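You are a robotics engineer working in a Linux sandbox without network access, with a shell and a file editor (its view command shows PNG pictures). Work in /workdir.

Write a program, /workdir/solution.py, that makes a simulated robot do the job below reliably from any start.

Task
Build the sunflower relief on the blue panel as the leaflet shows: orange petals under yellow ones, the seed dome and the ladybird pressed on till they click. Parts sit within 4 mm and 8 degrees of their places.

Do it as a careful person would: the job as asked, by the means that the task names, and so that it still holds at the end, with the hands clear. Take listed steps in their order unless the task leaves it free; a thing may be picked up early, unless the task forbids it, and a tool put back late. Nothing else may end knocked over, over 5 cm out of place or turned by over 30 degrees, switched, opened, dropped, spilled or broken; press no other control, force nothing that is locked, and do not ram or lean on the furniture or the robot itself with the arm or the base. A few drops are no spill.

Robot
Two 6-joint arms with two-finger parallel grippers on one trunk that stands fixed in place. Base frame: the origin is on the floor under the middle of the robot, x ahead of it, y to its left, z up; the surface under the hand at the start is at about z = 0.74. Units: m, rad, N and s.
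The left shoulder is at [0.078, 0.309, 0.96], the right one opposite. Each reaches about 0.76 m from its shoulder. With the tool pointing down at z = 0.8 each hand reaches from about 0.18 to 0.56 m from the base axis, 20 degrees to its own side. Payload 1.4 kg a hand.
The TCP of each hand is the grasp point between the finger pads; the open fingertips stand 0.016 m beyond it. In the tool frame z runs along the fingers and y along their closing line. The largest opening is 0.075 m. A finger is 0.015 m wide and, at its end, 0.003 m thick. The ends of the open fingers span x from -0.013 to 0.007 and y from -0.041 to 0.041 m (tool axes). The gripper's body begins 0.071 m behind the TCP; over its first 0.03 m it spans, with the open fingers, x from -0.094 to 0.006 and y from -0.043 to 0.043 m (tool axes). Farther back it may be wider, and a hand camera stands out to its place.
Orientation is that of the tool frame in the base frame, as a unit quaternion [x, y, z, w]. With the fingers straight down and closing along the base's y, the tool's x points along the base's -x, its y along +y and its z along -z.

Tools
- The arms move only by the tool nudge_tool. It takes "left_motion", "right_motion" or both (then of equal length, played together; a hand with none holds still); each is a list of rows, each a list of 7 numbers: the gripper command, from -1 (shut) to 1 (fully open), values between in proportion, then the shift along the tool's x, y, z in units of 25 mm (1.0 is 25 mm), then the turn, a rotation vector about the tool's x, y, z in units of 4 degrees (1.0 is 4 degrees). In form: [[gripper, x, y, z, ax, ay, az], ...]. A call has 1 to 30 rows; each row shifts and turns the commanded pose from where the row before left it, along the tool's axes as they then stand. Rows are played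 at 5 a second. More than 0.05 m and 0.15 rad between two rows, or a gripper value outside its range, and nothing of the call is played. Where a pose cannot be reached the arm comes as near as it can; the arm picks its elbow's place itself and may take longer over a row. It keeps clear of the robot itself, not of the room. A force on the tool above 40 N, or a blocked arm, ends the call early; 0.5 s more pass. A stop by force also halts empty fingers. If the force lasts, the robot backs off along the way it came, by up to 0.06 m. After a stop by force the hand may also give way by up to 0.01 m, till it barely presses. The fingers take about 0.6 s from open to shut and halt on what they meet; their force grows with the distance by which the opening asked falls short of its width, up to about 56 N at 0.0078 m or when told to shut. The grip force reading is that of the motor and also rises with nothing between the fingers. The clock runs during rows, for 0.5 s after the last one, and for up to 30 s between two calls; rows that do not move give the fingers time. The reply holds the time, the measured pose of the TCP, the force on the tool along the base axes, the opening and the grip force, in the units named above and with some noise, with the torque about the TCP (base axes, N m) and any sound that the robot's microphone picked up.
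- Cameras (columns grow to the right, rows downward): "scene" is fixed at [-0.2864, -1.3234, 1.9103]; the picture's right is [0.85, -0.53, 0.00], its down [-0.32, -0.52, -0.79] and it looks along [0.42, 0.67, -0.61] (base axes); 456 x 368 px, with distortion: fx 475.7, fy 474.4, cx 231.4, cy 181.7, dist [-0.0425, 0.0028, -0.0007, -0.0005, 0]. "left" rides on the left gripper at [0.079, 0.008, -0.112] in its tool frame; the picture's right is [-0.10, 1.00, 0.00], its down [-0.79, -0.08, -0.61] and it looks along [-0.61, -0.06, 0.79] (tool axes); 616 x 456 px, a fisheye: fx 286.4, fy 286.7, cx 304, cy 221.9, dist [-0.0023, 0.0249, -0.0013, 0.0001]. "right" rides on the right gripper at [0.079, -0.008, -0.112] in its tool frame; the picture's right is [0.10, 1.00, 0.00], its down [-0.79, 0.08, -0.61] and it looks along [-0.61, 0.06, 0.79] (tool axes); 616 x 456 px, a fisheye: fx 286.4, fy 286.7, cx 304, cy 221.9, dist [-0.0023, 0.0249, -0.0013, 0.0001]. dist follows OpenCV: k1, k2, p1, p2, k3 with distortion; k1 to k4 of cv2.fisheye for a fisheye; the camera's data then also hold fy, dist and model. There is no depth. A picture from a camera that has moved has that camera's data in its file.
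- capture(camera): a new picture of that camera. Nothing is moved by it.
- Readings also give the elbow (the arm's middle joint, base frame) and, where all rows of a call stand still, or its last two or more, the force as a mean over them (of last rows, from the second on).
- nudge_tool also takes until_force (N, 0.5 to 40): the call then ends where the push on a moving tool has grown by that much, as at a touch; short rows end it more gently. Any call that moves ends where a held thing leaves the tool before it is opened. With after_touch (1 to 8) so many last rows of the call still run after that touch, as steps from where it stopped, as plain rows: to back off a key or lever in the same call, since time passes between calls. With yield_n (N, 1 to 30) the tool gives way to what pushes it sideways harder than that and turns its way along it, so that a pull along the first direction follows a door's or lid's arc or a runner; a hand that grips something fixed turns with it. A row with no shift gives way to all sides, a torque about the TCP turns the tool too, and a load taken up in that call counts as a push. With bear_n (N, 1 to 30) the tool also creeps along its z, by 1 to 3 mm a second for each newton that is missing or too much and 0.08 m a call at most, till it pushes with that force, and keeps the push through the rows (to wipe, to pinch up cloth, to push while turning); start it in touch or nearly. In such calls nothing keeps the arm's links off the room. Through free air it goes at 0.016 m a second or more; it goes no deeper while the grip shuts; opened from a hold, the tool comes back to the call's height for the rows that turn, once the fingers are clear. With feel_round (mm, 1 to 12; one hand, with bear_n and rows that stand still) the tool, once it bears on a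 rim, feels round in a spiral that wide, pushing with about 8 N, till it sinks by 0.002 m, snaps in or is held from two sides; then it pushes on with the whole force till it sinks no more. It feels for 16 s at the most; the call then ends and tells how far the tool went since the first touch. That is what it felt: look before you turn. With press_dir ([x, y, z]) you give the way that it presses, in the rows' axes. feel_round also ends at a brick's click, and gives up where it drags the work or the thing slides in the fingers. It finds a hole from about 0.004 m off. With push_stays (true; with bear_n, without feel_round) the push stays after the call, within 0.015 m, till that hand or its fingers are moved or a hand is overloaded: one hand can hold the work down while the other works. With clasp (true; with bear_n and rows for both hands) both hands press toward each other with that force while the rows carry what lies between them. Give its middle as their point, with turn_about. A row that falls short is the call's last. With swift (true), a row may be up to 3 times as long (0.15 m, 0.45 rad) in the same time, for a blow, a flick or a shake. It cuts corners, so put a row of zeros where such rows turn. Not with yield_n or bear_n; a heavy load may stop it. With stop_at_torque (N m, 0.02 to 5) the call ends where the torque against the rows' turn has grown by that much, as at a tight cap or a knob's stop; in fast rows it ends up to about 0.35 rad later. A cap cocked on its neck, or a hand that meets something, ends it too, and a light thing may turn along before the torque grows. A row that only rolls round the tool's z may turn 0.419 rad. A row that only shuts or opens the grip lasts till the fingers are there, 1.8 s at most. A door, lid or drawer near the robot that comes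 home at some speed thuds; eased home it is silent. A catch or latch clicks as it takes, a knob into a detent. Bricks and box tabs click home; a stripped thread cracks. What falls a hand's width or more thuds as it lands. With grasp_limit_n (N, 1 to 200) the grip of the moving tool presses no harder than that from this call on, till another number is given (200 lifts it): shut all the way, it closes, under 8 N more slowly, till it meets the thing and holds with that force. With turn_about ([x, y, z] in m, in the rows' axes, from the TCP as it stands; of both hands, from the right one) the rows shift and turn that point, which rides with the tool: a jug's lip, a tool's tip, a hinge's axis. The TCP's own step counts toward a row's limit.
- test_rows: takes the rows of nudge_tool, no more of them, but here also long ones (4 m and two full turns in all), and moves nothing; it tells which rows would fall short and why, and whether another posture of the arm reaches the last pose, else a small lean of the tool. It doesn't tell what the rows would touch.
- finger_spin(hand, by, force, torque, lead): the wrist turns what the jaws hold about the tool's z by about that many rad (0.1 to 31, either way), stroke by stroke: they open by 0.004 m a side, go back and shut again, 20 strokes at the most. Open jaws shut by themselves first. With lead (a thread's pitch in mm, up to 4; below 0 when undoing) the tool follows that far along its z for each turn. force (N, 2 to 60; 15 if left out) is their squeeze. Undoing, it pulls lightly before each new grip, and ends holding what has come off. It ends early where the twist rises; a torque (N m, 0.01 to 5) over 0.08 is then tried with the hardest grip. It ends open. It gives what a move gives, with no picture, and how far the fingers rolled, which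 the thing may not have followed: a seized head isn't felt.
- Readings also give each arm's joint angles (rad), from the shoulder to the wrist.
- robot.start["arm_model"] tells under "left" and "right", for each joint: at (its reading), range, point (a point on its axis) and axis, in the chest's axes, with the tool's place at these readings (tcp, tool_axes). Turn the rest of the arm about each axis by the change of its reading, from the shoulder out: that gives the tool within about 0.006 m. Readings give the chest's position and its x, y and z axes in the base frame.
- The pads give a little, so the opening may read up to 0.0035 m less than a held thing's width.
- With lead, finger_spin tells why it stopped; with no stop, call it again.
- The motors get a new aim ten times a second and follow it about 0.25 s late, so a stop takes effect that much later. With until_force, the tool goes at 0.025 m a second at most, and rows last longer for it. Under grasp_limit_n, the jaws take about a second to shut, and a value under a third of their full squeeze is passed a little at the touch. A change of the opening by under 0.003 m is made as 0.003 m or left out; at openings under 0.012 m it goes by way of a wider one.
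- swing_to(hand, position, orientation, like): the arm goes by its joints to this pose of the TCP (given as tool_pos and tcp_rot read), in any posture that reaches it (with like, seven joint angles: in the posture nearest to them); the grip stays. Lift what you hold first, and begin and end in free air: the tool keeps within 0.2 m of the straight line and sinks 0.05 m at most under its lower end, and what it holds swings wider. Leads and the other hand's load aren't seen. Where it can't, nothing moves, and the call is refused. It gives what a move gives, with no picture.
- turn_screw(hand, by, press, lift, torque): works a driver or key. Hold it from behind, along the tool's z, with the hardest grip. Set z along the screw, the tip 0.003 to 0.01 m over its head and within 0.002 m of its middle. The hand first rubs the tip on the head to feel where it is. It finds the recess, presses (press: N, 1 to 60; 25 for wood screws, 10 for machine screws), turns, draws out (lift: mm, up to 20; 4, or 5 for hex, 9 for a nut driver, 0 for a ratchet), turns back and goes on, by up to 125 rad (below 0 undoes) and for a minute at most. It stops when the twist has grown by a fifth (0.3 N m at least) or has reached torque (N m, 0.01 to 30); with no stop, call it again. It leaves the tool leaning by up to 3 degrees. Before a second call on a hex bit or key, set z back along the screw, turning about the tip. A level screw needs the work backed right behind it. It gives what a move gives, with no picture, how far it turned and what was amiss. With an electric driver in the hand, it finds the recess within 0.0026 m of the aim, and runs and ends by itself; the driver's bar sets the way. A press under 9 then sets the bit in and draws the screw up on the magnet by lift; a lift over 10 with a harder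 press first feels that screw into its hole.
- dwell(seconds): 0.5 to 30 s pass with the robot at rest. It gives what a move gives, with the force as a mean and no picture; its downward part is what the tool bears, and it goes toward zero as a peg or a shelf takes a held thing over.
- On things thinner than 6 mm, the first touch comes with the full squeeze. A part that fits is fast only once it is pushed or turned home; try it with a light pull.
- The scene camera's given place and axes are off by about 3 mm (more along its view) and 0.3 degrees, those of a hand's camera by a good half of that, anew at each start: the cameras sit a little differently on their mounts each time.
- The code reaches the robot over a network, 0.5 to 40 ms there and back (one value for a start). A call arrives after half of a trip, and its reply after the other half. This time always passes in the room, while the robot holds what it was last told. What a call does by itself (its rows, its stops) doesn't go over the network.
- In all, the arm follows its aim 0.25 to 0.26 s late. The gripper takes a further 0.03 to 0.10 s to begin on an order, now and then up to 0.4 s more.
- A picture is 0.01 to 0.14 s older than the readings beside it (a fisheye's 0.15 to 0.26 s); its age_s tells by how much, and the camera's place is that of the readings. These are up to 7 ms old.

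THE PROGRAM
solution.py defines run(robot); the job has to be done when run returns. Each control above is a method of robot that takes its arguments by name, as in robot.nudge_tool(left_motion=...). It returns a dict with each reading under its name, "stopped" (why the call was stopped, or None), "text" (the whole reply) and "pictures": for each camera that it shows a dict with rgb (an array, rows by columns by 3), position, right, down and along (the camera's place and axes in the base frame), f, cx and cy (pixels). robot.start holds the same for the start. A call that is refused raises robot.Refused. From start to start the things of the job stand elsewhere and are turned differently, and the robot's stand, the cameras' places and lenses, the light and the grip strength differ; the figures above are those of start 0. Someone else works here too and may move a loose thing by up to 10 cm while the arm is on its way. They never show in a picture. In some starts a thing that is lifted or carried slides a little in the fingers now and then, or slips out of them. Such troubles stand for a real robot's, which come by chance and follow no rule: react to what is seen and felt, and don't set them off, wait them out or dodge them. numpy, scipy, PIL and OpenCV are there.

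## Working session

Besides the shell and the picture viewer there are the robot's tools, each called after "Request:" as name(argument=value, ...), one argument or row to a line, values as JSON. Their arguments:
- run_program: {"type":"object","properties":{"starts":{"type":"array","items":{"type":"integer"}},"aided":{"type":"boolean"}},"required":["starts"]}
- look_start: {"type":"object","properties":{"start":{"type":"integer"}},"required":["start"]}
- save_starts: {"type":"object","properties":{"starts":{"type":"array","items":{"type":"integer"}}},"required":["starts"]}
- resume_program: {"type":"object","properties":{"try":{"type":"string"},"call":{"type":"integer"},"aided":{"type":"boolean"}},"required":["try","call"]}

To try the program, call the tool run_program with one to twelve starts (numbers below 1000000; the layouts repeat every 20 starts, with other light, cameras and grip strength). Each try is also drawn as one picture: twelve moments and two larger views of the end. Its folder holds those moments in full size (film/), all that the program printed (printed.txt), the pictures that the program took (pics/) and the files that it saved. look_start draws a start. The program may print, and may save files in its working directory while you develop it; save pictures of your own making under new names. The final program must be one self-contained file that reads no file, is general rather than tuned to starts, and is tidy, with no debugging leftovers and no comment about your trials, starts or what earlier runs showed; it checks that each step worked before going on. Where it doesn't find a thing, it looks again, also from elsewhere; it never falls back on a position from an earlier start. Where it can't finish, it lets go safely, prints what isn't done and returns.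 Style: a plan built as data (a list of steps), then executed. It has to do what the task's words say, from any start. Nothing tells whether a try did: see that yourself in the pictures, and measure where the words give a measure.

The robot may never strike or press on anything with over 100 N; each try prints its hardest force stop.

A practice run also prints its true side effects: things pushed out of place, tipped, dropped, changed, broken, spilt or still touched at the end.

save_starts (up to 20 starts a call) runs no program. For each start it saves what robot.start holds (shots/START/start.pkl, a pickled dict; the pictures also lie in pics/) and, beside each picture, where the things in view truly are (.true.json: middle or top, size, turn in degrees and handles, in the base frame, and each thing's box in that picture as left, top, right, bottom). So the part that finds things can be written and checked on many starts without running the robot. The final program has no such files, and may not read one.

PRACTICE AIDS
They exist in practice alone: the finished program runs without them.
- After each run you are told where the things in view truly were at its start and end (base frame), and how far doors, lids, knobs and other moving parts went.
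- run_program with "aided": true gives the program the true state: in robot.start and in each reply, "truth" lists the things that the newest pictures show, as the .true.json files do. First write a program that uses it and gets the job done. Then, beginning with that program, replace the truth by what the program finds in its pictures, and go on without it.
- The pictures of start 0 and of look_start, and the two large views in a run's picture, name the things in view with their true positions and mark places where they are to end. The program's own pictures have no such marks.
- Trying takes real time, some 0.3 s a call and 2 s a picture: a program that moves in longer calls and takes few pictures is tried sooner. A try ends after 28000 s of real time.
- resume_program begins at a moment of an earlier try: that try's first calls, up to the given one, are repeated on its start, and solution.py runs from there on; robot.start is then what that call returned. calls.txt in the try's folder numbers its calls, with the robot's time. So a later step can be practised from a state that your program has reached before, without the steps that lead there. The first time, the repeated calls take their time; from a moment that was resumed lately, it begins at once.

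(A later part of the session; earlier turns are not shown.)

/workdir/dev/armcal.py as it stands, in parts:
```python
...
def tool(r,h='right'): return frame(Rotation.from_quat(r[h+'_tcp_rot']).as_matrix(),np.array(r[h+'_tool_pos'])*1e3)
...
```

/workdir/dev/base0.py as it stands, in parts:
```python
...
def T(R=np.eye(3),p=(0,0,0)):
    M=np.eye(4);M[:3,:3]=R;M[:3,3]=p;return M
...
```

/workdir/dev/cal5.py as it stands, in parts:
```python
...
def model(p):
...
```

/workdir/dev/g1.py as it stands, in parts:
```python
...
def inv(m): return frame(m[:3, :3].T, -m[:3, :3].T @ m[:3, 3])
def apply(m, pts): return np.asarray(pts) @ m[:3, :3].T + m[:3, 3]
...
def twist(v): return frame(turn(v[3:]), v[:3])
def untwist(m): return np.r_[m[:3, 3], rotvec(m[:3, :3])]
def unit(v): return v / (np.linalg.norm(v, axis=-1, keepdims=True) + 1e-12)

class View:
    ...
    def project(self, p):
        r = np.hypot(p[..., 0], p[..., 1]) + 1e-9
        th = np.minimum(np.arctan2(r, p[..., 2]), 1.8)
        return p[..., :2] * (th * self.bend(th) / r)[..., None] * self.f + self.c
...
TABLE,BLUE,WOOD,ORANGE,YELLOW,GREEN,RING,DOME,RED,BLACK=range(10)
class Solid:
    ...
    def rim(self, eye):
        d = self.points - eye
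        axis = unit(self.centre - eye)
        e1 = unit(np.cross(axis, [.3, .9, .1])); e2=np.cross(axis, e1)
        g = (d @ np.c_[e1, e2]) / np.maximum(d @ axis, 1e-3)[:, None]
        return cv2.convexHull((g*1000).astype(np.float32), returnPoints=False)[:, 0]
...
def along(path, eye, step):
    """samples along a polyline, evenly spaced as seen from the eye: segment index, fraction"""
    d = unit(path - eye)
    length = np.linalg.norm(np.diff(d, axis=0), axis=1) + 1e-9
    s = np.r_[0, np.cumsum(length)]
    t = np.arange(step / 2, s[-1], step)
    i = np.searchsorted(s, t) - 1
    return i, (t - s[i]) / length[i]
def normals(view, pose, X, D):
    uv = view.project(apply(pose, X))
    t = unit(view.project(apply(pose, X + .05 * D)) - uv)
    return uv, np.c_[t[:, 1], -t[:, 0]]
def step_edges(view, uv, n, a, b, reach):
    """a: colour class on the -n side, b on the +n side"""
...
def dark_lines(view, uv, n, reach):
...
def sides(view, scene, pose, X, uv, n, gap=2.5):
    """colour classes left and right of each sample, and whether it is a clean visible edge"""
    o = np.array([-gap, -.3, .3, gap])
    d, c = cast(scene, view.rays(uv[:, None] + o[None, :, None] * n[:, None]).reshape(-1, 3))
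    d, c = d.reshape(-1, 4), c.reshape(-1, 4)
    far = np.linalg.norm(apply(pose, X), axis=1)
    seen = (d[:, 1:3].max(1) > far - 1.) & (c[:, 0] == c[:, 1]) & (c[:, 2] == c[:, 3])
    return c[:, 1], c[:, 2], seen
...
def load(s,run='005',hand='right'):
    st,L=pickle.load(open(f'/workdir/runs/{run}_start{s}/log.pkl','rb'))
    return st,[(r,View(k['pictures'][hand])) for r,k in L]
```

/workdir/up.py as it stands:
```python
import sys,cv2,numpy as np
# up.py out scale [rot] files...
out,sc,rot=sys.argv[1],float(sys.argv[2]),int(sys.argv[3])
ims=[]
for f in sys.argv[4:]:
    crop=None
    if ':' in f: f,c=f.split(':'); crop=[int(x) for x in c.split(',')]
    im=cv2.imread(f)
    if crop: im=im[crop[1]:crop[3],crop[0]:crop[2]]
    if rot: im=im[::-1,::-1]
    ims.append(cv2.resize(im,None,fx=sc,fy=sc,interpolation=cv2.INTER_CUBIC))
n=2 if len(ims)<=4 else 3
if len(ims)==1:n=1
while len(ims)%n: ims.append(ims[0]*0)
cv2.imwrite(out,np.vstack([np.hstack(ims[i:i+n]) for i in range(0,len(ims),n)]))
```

```bash
cd /workdir; python3 - <<'E'
import pickle,cv2
st,L=pickle.load(open('runs/007_start5/log.pkl','rb'))
for i,(r,k) in enumerate(L): cv2.imwrite(f'v/e{i}.png',list(k['pictures'].values())[0]['rgb'][...,::-1]); print(i,list(k['pictures']),end=' ')
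E
grep -v '^left_\|^chest\|elbow\|joint' runs/007_start5/printed.txt | cut -c1-300| head -32 | tail -26
```

```text
0 ['right'] 1 ['right'] 2 ['right'] 3 ['right'] 4 ['right'] 5 ['right'] 6 ['left'] 7 ['left'] 8 ['left'] 9 ['right'] 10 ['right'] 11 ['right'] 12 ['right'] 13 ['right'] 14 ['right'] 15 ['right'] 16 ['right'] 17 ['right'] 18 ['right'] 19 ['right'] 20 ['right'] 21 ['right'] 22 ['right'] 23 ['right'] 24 ['right'] 25 ['right'] 26 ['right'] 27 ['right'] 28 ['right'] 29 ['right'] 30 ['right'] 31 ['right'] it found no way there; nothing moved
it found no way there; nothing moved
it found no way there; nothing moved
0 29.0 None [ 339. -164.  787.] [ 339.2 -163.8  788.5] [-0.17, 0.17, 0.51] [0.0, 0.04, 0.05]
1 30.7 None [ 339. -164.  784.] [ 339.7 -163.3  785. ] [-0.07, -0.09, 0.58] [0.02, 0.0, 0.03]
2 32.4 None [ 339. -164.  781.] [ 339.9 -163.6  782.6] [0.09, 0.0, 0.5] [-0.01, 0.03, 0.0]
3 34.2 None [ 339. -164.  778.] [ 339.7 -162.8  779.7] [0.34, 0.14, 0.19] [-0.02, 0.04, 0.02]
4 35.9 None [ 339. -164.  775.] [ 340.5 -163.2  776.9] [-0.07, -0.01, 0.53] [0.0, 0.04, -0.02]
5 37.6 None [ 339. -164.  772.] [ 339.2 -164.1  773.7] [-0.47, 0.07, 0.77] [0.0, 0.04, -0.01]
6 39.3 None [ 339. -164.  769.] [ 339.3 -164.1  771.5] [-0.13, 0.04, 0.71] [-0.02, 0.02, -0.01]
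7 41.0 None [ 339. -164.  766.] [ 340.2 -163.7  768.3] [0.06, 0.1, 0.52] [-0.03, 0.04, 0.03]
8 42.8 None [ 339. -164.  763.] [ 340.6 -163.5  767.5] [-0.43, -0.09, 2.96] [-0.02, 0.0, -0.01]
9 44.5 None [ 339. -164.  760.] [ 340.7 -163.6  767.4] [0.11, 0.17, 4.87] [-0.05, 0.0, 0.01]
10 46.2 None [ 339. -164.  757.] [ 340.6 -163.5  767.2] [-0.43, -0.15, 7.38] [-0.03, 0.03, -0.01]
11 48.0 None [ 339. -164.  754.] [ 340.6 -163.4  767. ] [-1.7, -0.72, 8.82] [-0.02, -0.01, 0.0]
12 49.7 None [ 339. -164.  751.] [ 340.7 -163.4  767. ] [-2.18, -0.88, 10.96] [-0.04, -0.03, 0.0]
13 51.4 None [ 339. -164.  748.] [ 340.7 -163.4  766.9] [-1.16, -0.83, 12.94] [-0.05, 0.04, -0.1]
14 53.1 None [ 339. -164.  745.] [ 340.7 -163.2  766.7] [-2.6, -1.45, 14.56] [-0.06, -0.02, -0.02]
15 54.8 None [ 339. -164.  742.] [ 340.6 -163.1  766.6] [-1.6, -1.23, 16.67] [-0.02, 0.03, -0.03]
y 56.6 None [ 339. -162.  742.] [ 340.4 -162.4  766.8] [-0.93, -1.28, 16.89] [-0.07, 0.05, 0.0]
y 58.3 None [ 339. -160.  742.] [ 340.3 -162.2  766.8] [-1.43, -2.93, 15.44] [-0.05, 0.05, -0.02]
y 60.0 None [ 339. -158.  742.] [ 340.3 -161.8  766.8] [-1.03, -3.26, 16.38] [0.01, 0.0, -0.04]
y 61.7 None [ 339. -156.  742.] [ 340.2 -161.6  766.7] [-1.14, -3.76, 17.32] [0.05, -0.01, 0.03]
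y 63.5 None [ 339. -154.  742.] [ 340.2 -161.3  766.8] [-0.79, -3.61, 16.92] [0.05, 0.0, -0.01]
up 64.4 None [ 339. -164.  790.] [ 338.7 -164.1  789. ] [5.3, 2.4, -1.9] [-0.03, -0.06, 0.01]
stopped stopped in row 9 (right hand): the force on the tool changed by as much as was asked; the commanded pose now lies on the row's line, as far along as the tool got
```

```bash
cd /workdir; python3 up.py v/a.png 1.5 1 v/e0.png:100,100,510,400 v/e3.png:100,100,510,400 v/e5.png:100,100,510,400 v/e6.png:100,0,510,300 v/e7.png:100,0,510,300 v/e8.png:100,0,510,300
```

```text
(no output)
```

View /workdir/v/a.png

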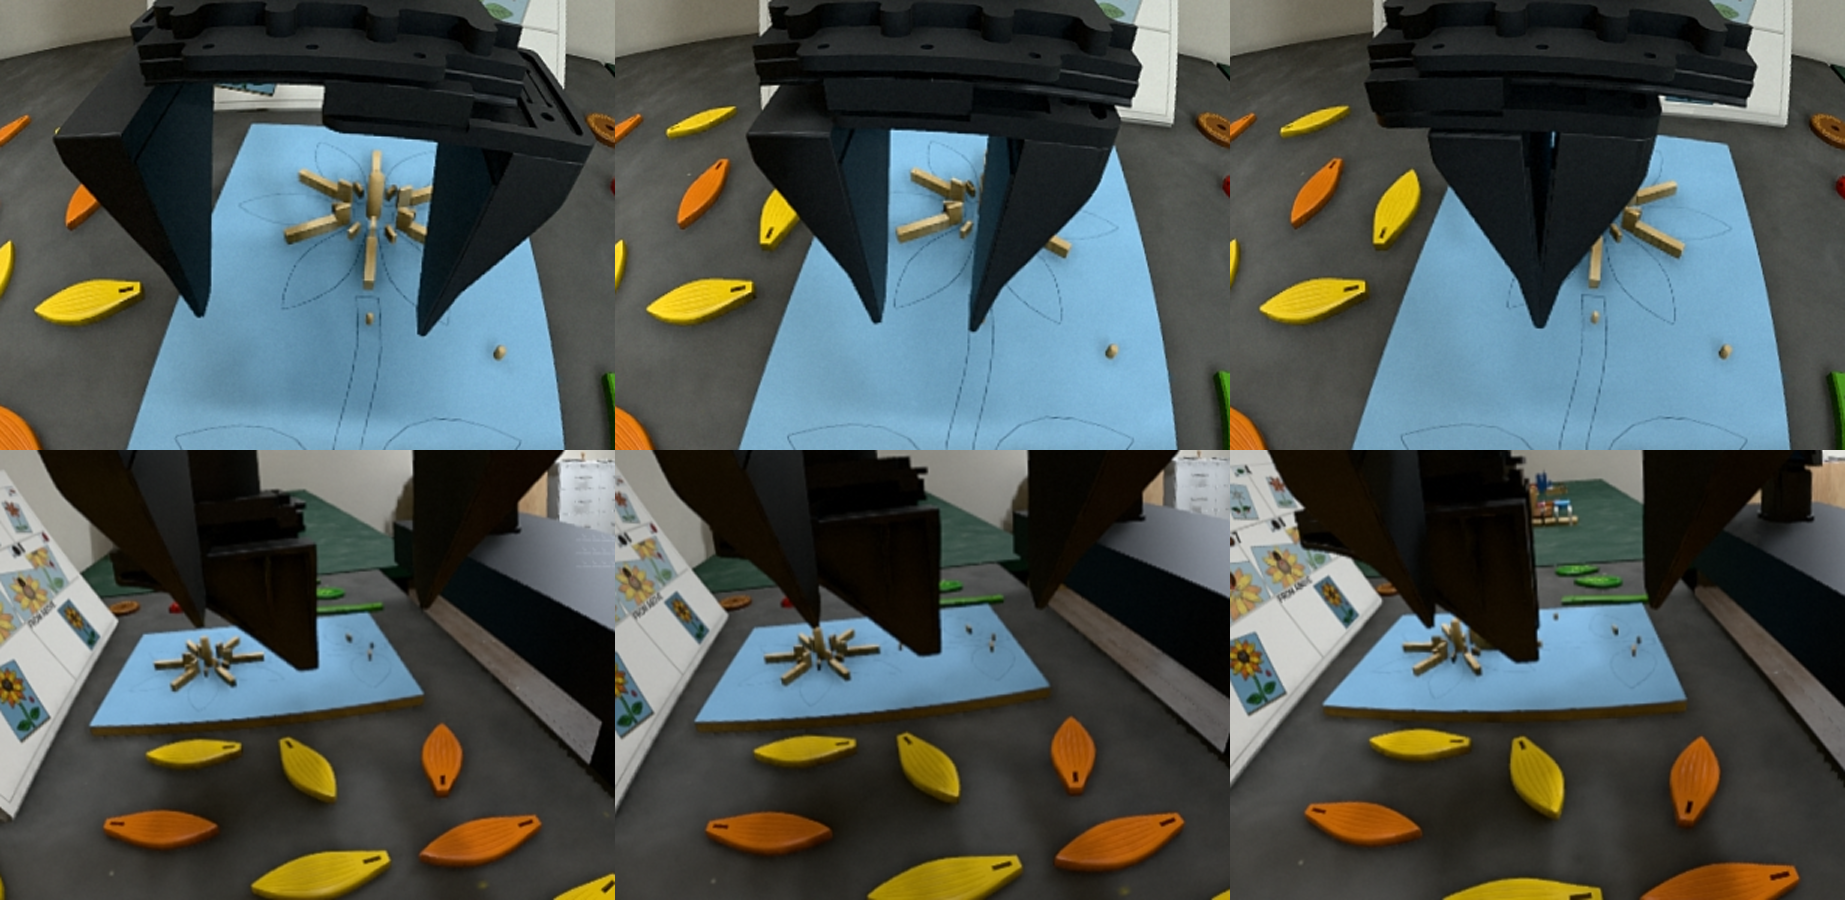

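```bash
cd /workdir/dev; cat > small.py <<'E'
from cal5 import *
from armcal import tool
par,poses=pickle.load(open('cal5.pkl','rb'))
S,lines,edge=model(par); sol=[Solid(s,WOOD) for s in S]; base=[Solid(np.vstack([edge,edge-[0,0,.05]]),BLUE)]
def fit(v,M,reaches):
  for reach in reaches:
    eye=inv(M)[:3,3]; X=[];D=[];K=[]
    for k,P in [(0,s.points[s.rim(eye)]) for s in sol]+[(1,l) for l in lines]+[(2,edge)]:
        P=np.vstack([P,P[:1]]); a,f=along(P,eye,(2 if k==0 else 4)/286); X.append(P[a]+f[:,None]*(P[a+1]-P[a])); D.append(unit(P[a+1]-P[a])); K.append(np.full(len(a),k))
    X,D,K=map(np.concatenate,(X,D,K)); uv,n=normals(v,M,X,D); a,b,seen=sides(v,[(M,sol+base)],M,X,uv,n)
    off,ok=step_edges(v,uv,n,a,b,reach); o2,ok2=dark_lines(v,uv,n,reach)
    off=np.where(K==1,o2,off); ok=seen&np.where(K==1,ok2&(a==BLUE)&(b==BLUE),ok&(a!=b)&((a==BLUE)|(b==BLUE)))
    X,uv,n,off=[z[ok] for z in (X,uv,n,off)]
    gX=np.stack([((v.project(apply(M,X+.01*e))-uv)*n).sum(1)/.01 for e in np.eye(3)],1); Jp=np.c_[gX,np.cross(X,gX)]; e=off
    for sc in (reach/2,reach/4,max(.25,reach/8)):
        w=1/(1+(e/sc)**2); A=Jp.T@(Jp*w[:,None])+np.diag([.01]*3+[100]*3); d=np.linalg.solve(A,Jp.T@(w*off)); e=off-Jp@d
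    M=M@twist(d)
  return M
if __name__=='__main__':
  L=pickle.load(open('../runs/004_start6/log.pkl','rb')); M=None
  st,L5=load(6); Ts=[]
  for j,(tag,r) in enumerate(L):
    if tag!='cap': continue
    v=View(r['pictures']['right']); T=tool(L[j-1][1]); mount=inv(T)@v.read
    if M is None:
        i=11; M=inv(v.read)@L5[i][1].read@poses[6,i]; M=fit(v,M,[10,6,4,3]); m0=mount
    M=fit(v,M,[6,3,2]); Tt=inv(M)@inv(m0)
    if not Ts: T0,Tt0=T,Tt
    Ts.append(1); a=untwist(inv(T0)@T); b=untwist(inv(Tt0)@Tt)
    print(L[j-2][0][:10].ljust(10),a[:3],b[:3],'diff',(b-a)[:3],np.degrees(b-a)[3:])
  st,L=pickle.load(open('../runs/007_start5/log.pkl','rb')); st5,L5=load(5); M=None
  for r,k in L[9:]:
    v=View(k['pictures']['right']); T=tool(r); mount=inv(T)@v.read
    v.free=v.round.astype(np.float32); cv2.fillPoly(v.free,[np.array([[295,175],[315,175],[440,300],[440,456],[180,456],[180,300]])],0)
    if M is None: i=5; M=inv(v.read)@L5[i][1].read@poses[5,i]; M=fit(v,M,[15,10,6,4,3]); m0=mount; T0=T; Tt0=inv(M)@inv(m0)
    else: M=inv(v.read)@pr@M
    pr=v.read; M=fit(v,M,[6,3,2]); Tt=inv(M)@inv(m0);a=untwist(inv(T0)@T); b=untwist(inv(Tt0)@Tt)
    print(r['right_mean force'][2],a[:3],'diff',(b-a)[:3],np.degrees(b-a)[3:],'tip',apply(Tt,[[6.5,0,16],[-5,0,16]]).ravel())
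E
python3 small.py
```

```text
swing [0.4 [0. 0. 0.] [0. 0. 0.] diff [0. 0. 0.] [0. 0. 0.]
n 1 0 0    [-0.3  0.7  0. ] [-0.09  0.   -0.12] diff [ 0.21 -0.7  -0.12] [0.11 0.08 0.13]
n 1 0 0    [0.7 0.4 0.3] [ 1.1  -0.46  0.62] diff [ 0.4  -0.86  0.32] [0.06 0.05 0.13]
n 1 0 0    [1.3  0.09 0.5 ] [ 1.65 -0.67  0.72] diff [ 0.35 -0.77  0.22] [0.09 0.02 0.11]
n 1 0 0    [ 4.4  -0.42  1.09] [ 4.49 -1.67  1.36] diff [ 0.09 -1.25  0.27] [0.12 0.02 0.13]
n 1 0 0    [ 4.4  -0.42  1.09] [ 4.51 -1.65  1.33] diff [ 0.11 -1.23  0.25] [0.13 0.03 0.13]
n 1 0 0    [ 6.7  -0.93  1.18] [ 6.79 -2.53  1.69] diff [ 0.09 -1.6   0.51] [0.05 0.06 0.25]
n -1 0 0   [ 6.7  -0.83  1.28] [ 6.75 -2.5   1.63] diff [ 0.05 -1.66  0.35] [0.04 0.04 0.25]
n -1 0 0   [ 5.   -1.12  0.59] [ 5.27 -1.89  0.71] diff [ 0.27 -0.77  0.13] [0.07 0.03 0.11]
n -1 0 0   [ 3.8  -0.31 -0.31] [ 3.8  -1.35 -0.21] diff [ 0.   -1.03  0.09] [0.09 0.   0.1 ]
n -1 0 0   [ 1.6 -0.2 -1.2] [ 2.03 -0.67 -1.18] diff [ 0.43 -0.47  0.02] [-0.01  0.04  0.12]
n -1 0 0   [ 0.5   0.11 -2.1 ] [ 0.78 -0.23 -2.29] diff [ 0.29 -0.34 -0.19] [-0.09 -0.01 -0.01]
n -1 0 0   [-0.8   0.51 -2.3 ] [-0.54  0.3  -2.18] diff [ 0.26 -0.22  0.11] [-0.08 -0.02  0.09]
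n -1 0 0   [-1.4   0.61 -1.39] [-1.    0.46 -1.43] diff [ 0.4  -0.15 -0.04] [0.05 0.   0.09]
n -1 0 0   [-1.4   0.71 -1.39] [-1.05  0.47 -1.43] diff [ 0.35 -0.24 -0.04] [0.05 0.01 0.09]
n -1 0 0   [-3.    0.62 -1.49] [-2.44  0.83 -1.64] diff [ 0.56  0.21 -0.15] [-0.02  0.05 -0.02]
n -1 0 0   [-4.3   1.02 -1.79] [-3.99  1.49 -1.98] diff [ 0.31  0.47 -0.19] [ 0.    0.02 -0.04]
n -1 0 0   [-5.9   1.23 -2.38] [-5.43  1.88 -2.56] diff [ 0.47  0.65 -0.18] [-0.03  0.12 -0.05]
n -1 0 0   [-6.3   1.44 -2.88] [-5.71  1.99 -3.22] diff [ 0.59  0.55 -0.33] [-0.03  0.09 -0.04]
n 1 0 0    [-6.3   1.44 -2.88] [-5.75  1.98 -3.22] diff [ 0.55  0.54 -0.34] [-0.03  0.07 -0.04]
n 1 0 0    [-6.2   1.74 -2.78] [-5.56  1.85 -3.02] diff [ 0.64  0.11 -0.24] [-0.15  0.04  0.07]
n 1 0 0    [-4.6   1.53 -1.88] [-4.09  1.28 -2.07] diff [ 0.5  -0.25 -0.19] [0.07 0.06 0.08]
n 1 0 0    [-3.2   0.62 -0.79] [-2.61  0.78 -1.05] diff [ 0.59  0.16 -0.26] [ 0.1   0.12 -0.04]
n 1 0 0    [-1.   0.2  0.2] [-0.67 -0.04  0.34] diff [ 0.33 -0.24  0.14] [0.08 0.07 0.1 ]
n 1 0 0    [ 0.8  -0.41  1.4 ] [ 1.23 -0.77  1.21] diff [ 0.43 -0.36 -0.19] [0.04 0.08 0.08]
n 0 1 0    [1.   0.19 1.1 ] [ 1.26 -0.79  1.2 ] diff [ 0.25 -0.98  0.1 ] [0.03 0.08 0.08]
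n 0 1 0    [1.21 0.89 1.2 ] [ 1.26 -0.65  1.16] diff [ 0.05 -1.54 -0.04] [0.04 0.08 0.2 ]
n 0 1 0    [1.31 1.29 1.2 ] [ 1.29 -0.28  1.09] diff [-0.01 -1.57 -0.11] [0.07 0.06 0.22]
n 0 1 0    [1.31 1.79 1.  ] [ 1.36 -0.04  1.06] diff [ 0.05 -1.83  0.06] [0.04 0.05 0.21]
n 0 1 0    [1.82 3.59 1.01] [2.02 1.83 1.04] diff [ 0.2  -1.76  0.03] [0.07 0.15 0.27]
n 0 1 0    [1.72 3.59 1.01] [2.   1.88 1.  ] diff [ 0.28 -1.71 -0.01] [0.06 0.13 0.27]
n 0 -1 0   [1.72 3.69 0.91] [1.96 1.98 0.97] diff [ 0.25 -1.71  0.05] [0.07 0.12 0.26]
n 0 -1 0   [1.62 3.39 0.81] [1.94 2.   0.9 ] diff [ 0.32 -1.39  0.09] [0.06 0.11 0.26]
n 0 -1 0   [1.51 2.89 0.81] [1.91 2.02 0.87] diff [ 0.39 -0.87  0.06] [0.06 0.1  0.14]
n 0 -1 0   [0.81 2.19 1.01] [1.77 2.02 1.09] diff [ 0.96 -0.17  0.09] [0.15 0.02 0.01]
n 0 -1 0   [2.11 1.59 1.1 ] [2.96 1.45 1.08] diff [ 0.85 -0.13 -0.02] [ 0.06  0.14 -0.02]
n 0 -1 0   [2.51 0.68 1.9 ] [3.33 0.8  2.04] diff [0.82 0.11 0.15] [ 0.07  0.05 -0.05]
n 0 -1 0   [ 2.1  -0.52  1.69] [ 2.77 -0.6   2.01] diff [ 0.67 -0.08  0.31] [ 0.04  0.04 -0.01]
n 0 -1 0   [ 1.8  -0.81  1.59] [ 2.71 -0.74  1.69] diff [0.91 0.08 0.09] [ 0.01  0.13 -0.02]
n 0 -1 0   [ 1.8  -0.91  1.59] [ 2.71 -0.78  1.7 ] diff [0.91 0.13 0.11] [ 0.01  0.12 -0.01]
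n 0 -1 0   [ 1.59 -2.51  1.29] [ 2.12 -2.26  1.63] diff [0.53 0.25 0.35] [0.01 0.1  0.03]
n 0 -1 0   [ 1.69 -4.11  1.68] [ 2.03 -3.66  1.64] diff [ 0.34  0.46 -0.04] [ 0.02  0.12 -0.01]
n 0 -1 0   [ 1.38 -5.01  0.78] [ 1.79 -4.52  0.86] diff [0.41 0.49 0.08] [-0.02  0.06  0.02]
n 0 1 0    [ 1.38 -4.81  0.88] [ 1.72 -4.53  0.81] diff [ 0.34  0.28 -0.07] [-0.03  0.05  0.01]
n 0 1 0    [ 1.49 -3.91  0.78] [ 1.68 -4.5   0.77] diff [ 0.2  -0.59 -0.01] [-0.02  0.03  0.13]
n 0 1 0    [ 1.59 -3.51  0.68] [ 1.63 -4.46  0.71] diff [ 0.05 -0.96  0.03] [-0.03  0.02  0.13]
n 0 1 0    [ 1.59 -2.81  0.59] [ 1.3  -4.27  0.51] diff [-0.29 -1.46 -0.07] [0.05 0.06 0.18]
n 0 1 0    [ 1.59 -2.71  0.49] [ 1.27 -4.23  0.45] diff [-0.32 -1.52 -0.04] [0.04 0.05 0.17]
n 0 1 0    [-0.11 -1.6  -0.61] [-0.33 -3.16 -0.69] diff [-0.23 -1.56 -0.09] [0.04 0.   0.21]
0.51 [0. 0. 0.] diff [-0.    0.01  0.01] [ 0. -0. -0.] tip [-57.32  71.12  21.12 -45.83  71.63  21.24]
0.58 [-0.48  0.51  3.5 ] diff [ 0.05 -0.39  0.15] [-0.02 -0.06  0.12] tip [-56.84  71.33  17.48 -45.36  71.83  17.61]
0.5 [-0.66  0.21  5.9 ] diff [-0.04 -0.05  0.08] [-0.01 -0.03  0.01] tip [-56.56  71.42  15.16 -45.07  71.92  15.28]
0.19 [-0.45  1.02  8.8 ] diff [-0.15 -0.91  0.08] [-0.05 -0.1   0.12] tip [-56.62  71.41  12.24 -45.13  71.92  12.38]
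0.53 [-1.23  0.62 11.61] diff [ 0.36 -0.46  0.06] [-0.03 -0.07  0.01] tip [-56.33  71.52   9.47 -44.84  72.03   9.6 ]
0.77 [ 0.09 -0.27 14.8 ] diff [ 0.17 -0.08 -0.02] [0.01 0.03 0.02] tip [-57.43  71.     6.35 -45.94  71.5    6.46]
0.71 [ 0.   -0.27 17.  ] diff [ 0.32 -0.16  0.16] [0.05 0.01 0.02] tip [-57.5   70.95   3.98 -46.01  71.46   4.07]
0.52 [-0.88  0.14 20.21] diff [ 0.03 -0.61  0.01] [-0.03 -0.03  0.04] tip [-56.25  71.03   0.92 -44.76  71.53   1.04]
2.96 [-1.27  0.34 21.01] diff [ 0.22 -0.74 -0.19] [-0.05  0.03  0.04] tip [-56.03  71.14   0.31 -44.54  71.63   0.44]
4.87 [-1.37  0.24 21.11] diff [ 0.32 -0.63 -0.28] [-0.05  0.03  0.04] tip [-56.03  71.14   0.3  -44.55  71.64   0.43]
7.38 [-1.27  0.34 21.31] diff [ 0.22 -0.73 -0.47] [-0.06  0.03  0.04] tip [-56.03  71.14   0.29 -44.54  71.64   0.42]
8.82 [-1.27  0.44 21.51] diff [ 0.22 -0.83 -0.66] [-0.07  0.03  0.04] tip [-56.03  71.15   0.28 -44.54  71.64   0.41]
10.96 [-1.37  0.44 21.51] diff [ 0.31 -0.84 -0.66] [-0.07  0.04  0.05] tip [-56.02  71.15   0.28 -44.54  71.64   0.41]
12.94 [-1.37  0.44 21.61] diff [ 0.3  -0.84 -0.75] [-0.08  0.03  0.05] tip [-56.02  71.15   0.27 -44.53  71.64   0.41]
14.56 [-1.37  0.64 21.81] diff [ 0.25 -1.03 -0.92] [-0.03 -0.05  0.06] tip [-56.01  71.15   0.26 -44.52  71.64   0.36]
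16.67 [-1.27  0.74 21.91] diff [ 0.14 -1.12 -1.02] [-0.04 -0.04  0.07] tip [-56.01  71.16   0.26 -44.52  71.65   0.36]
16.89 [-1.07  1.44 21.7 ] diff [-0.13 -1.79 -0.77] [-0.06 -0.02  0.19] tip [-56.    71.16   0.25 -44.51  71.66   0.3 ]
15.44 [-0.97  1.64 21.7 ] diff [-0.23 -1.98 -0.77] [-0.06 -0.01  0.19] tip [-56.    71.17   0.25 -44.51  71.66   0.3 ]
16.38 [-0.97  2.04 21.7 ] diff [-0.31 -2.29 -0.75] [ 0.11 -0.08  0.29] tip [-56.    71.18   0.25 -44.51  71.68   0.25]
17.32 [-0.87  2.24 21.8 ] diff [-0.4  -2.44 -0.85] [ 0.12 -0.13  0.28] tip [-56.    71.19   0.25 -44.51  71.69   0.26]
16.92 [-0.87  2.54 21.7 ] diff [-0.44 -2.65 -0.73] [ 0.02 -0.11  0.26] tip [-55.99  71.19   0.25 -44.5   71.69   0.23]
-0.29 [ 0.31 -1.56 18.1 ] diff [ 0.28 -0.59  0.13] [ 0.04 -0.09  0.02] tip [-57.67  69.08   2.88 -46.18  69.58   2.96]
11.0 [-1.77  0.04 21.51] diff [ 0.07 -1.35 -0.7 ] [-0.01 -0.11  0.03] tip [-55.24  70.15   0.27 -43.75  70.65   0.47]
```

```bash
cd /workdir; ls; ls dev runs; wc -l dev/*.py; cat dev/base0.py
```

```text
dev
kin.py
mont.py
pics
runs
shots
solution.py
start0
tab.py
up.py
v
dev:
armcal.py
base0.py
cal1.py
cal2.py
cal3.py
cal4.py
cal5.pkl
cal5.py
g1.py
ortho.npy
ov.py
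parts1.py
poses1.pkl
small.py
vis0.py

runs:
002_start1
003_start6
004_start6
005_start16
005_start5
005_start6
005_start8
006_start5
007_start5
   36 dev/armcal.py
   55 dev/base0.py
   25 dev/cal1.py
   18 dev/cal2.py
   38 dev/cal3.py
   18 dev/cal4.py
   65 dev/cal5.py
  145 dev/g1.py
   15 dev/ov.py
   20 dev/parts1.py
   38 dev/small.py
   40 dev/vis0.py
  513 total
import numpy as np, time, pickle
from scipy.spatial.transform import Rotation as Ro
def T(R=np.eye(3),p=(0,0,0)):
    M=np.eye(4);M[:3,:3]=R;M[:3,3]=p;return M
def rv(v): return Ro.from_rotvec(v).as_matrix()
def inv(M): return T(M[:3,:3].T,-M[:3,:3].T@M[:3,3])
DOWN=np.array([[-1,0,0],[0,1,0],[0,0,-1.]])
def ori(yaw=0,pitch=0,roll=0):
    return rv([0,0,np.radians(yaw)])@rv([np.radians(roll),0,0])@rv([0,-np.radians(pitch),0])@DOWN
LO=np.array([-2.58,-1.536,0.035,-1.536,0.035,-2.059]);HI=np.array([3.02,2.059,3.054,1.536,3.107,2.059])
def ik(hand,M):
    s=1 if hand=='right' else -1
    R=M[:3,:3];W=M[:3,3]-0.044*R[:,0]-0.1663*R[:,2]-np.array([0.06,-0.3*s,0.96])
    az=np.arctan2(W[1],W[0]);Z=rv([0,0,-az]);R=Z@R;W=Z@W
    z=R[:,2];side=np.arcsin(z[1]);p=np.arctan2(z[0],-z[2])
    r=W[0]-0.074*np.sin(p)-0.02;h=W[2]+0.074*np.cos(p)
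    a,b=0.264,np.hypot(.245,.06);d=np.hypot(r,h)
    c=(d*d-a*a-b*b)/(2*a*b)
    if abs(c)>1: return None
    e=np.arccos(c)
    q2=np.arctan2(r,h)-np.arctan2(b*np.sin(e),a+b*np.cos(e))
    q3=e+np.arctan2(.06,.245)
    q4=np.pi-p-q2-q3
    R0=rv([0,-p,0])@rv([side,0,0])@DOWN
    x=R0.T@R[:,0]
    q=np.array([s*az,q2,q3,q4,np.pi/2-s*side,s*np.arctan2(x[1],x[0])])
    return q
def margin(hand,M):
    q=ik(hand,M)
    if q is None: return -1
    return min((q-LO).min(),(HI-q).min(),q[2]-0.24)
class Arm:
    def __init__(s,robot,hand):
        s.robot=robot;s.hand=hand;s.r=robot.start;s.cmd=s.pose();s.grip=1
    def pose(s): return T(Ro.from_quat(s.r[s.hand+'_tcp_rot']).as_matrix(),s.r[s.hand+'_tool_pos'])
    def rows(s,A,B,step=0.03,turn=0.14):
        w=Ro.from_matrix(A[:3,:3].T@B[:3,:3]).as_rotvec()
        n=max(1,int(np.ceil(max(np.linalg.norm(B[:3,3]-A[:3,3])/step,np.linalg.norm(w)/turn))))
        out=[];P=A
        for i in range(1,n+1):
            Q=T(A[:3,:3]@rv(w*i/n),A[:3,3]+(B[:3,3]-A[:3,3])*i/n);D=inv(P)@Q;P=Q
            out.append([float(s.grip),*map(float,D[:3,3]/0.025),*map(float,np.degrees(Ro.from_matrix(D[:3,:3]).as_rotvec())/4)])
        return out
    def line(s,*Ms,step=0.03,**kw):
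        rows=[]
        for M in Ms: rows+=s.rows(s.cmd,M,step); s.cmd=M
        for i in range(0,len(rows),30):
            s.r=s.robot.nudge_tool(**{s.hand+'_motion':rows[i:i+30]},**kw)
            if s.r['stopped']: print('stopped',s.r['stopped']); break
        return s.r
    def swing(s,M):
        s.r=s.robot.swing_to(hand=s.hand,position=list(map(float,M[:3,3])),orientation=list(map(float,Ro.from_matrix(M[:3,:3]).as_quat())));s.cmd=M
    def look(s):
        s.r=s.robot.dwell(seconds=.5)
        return s.r,s.robot.capture(camera=s.hand)
```

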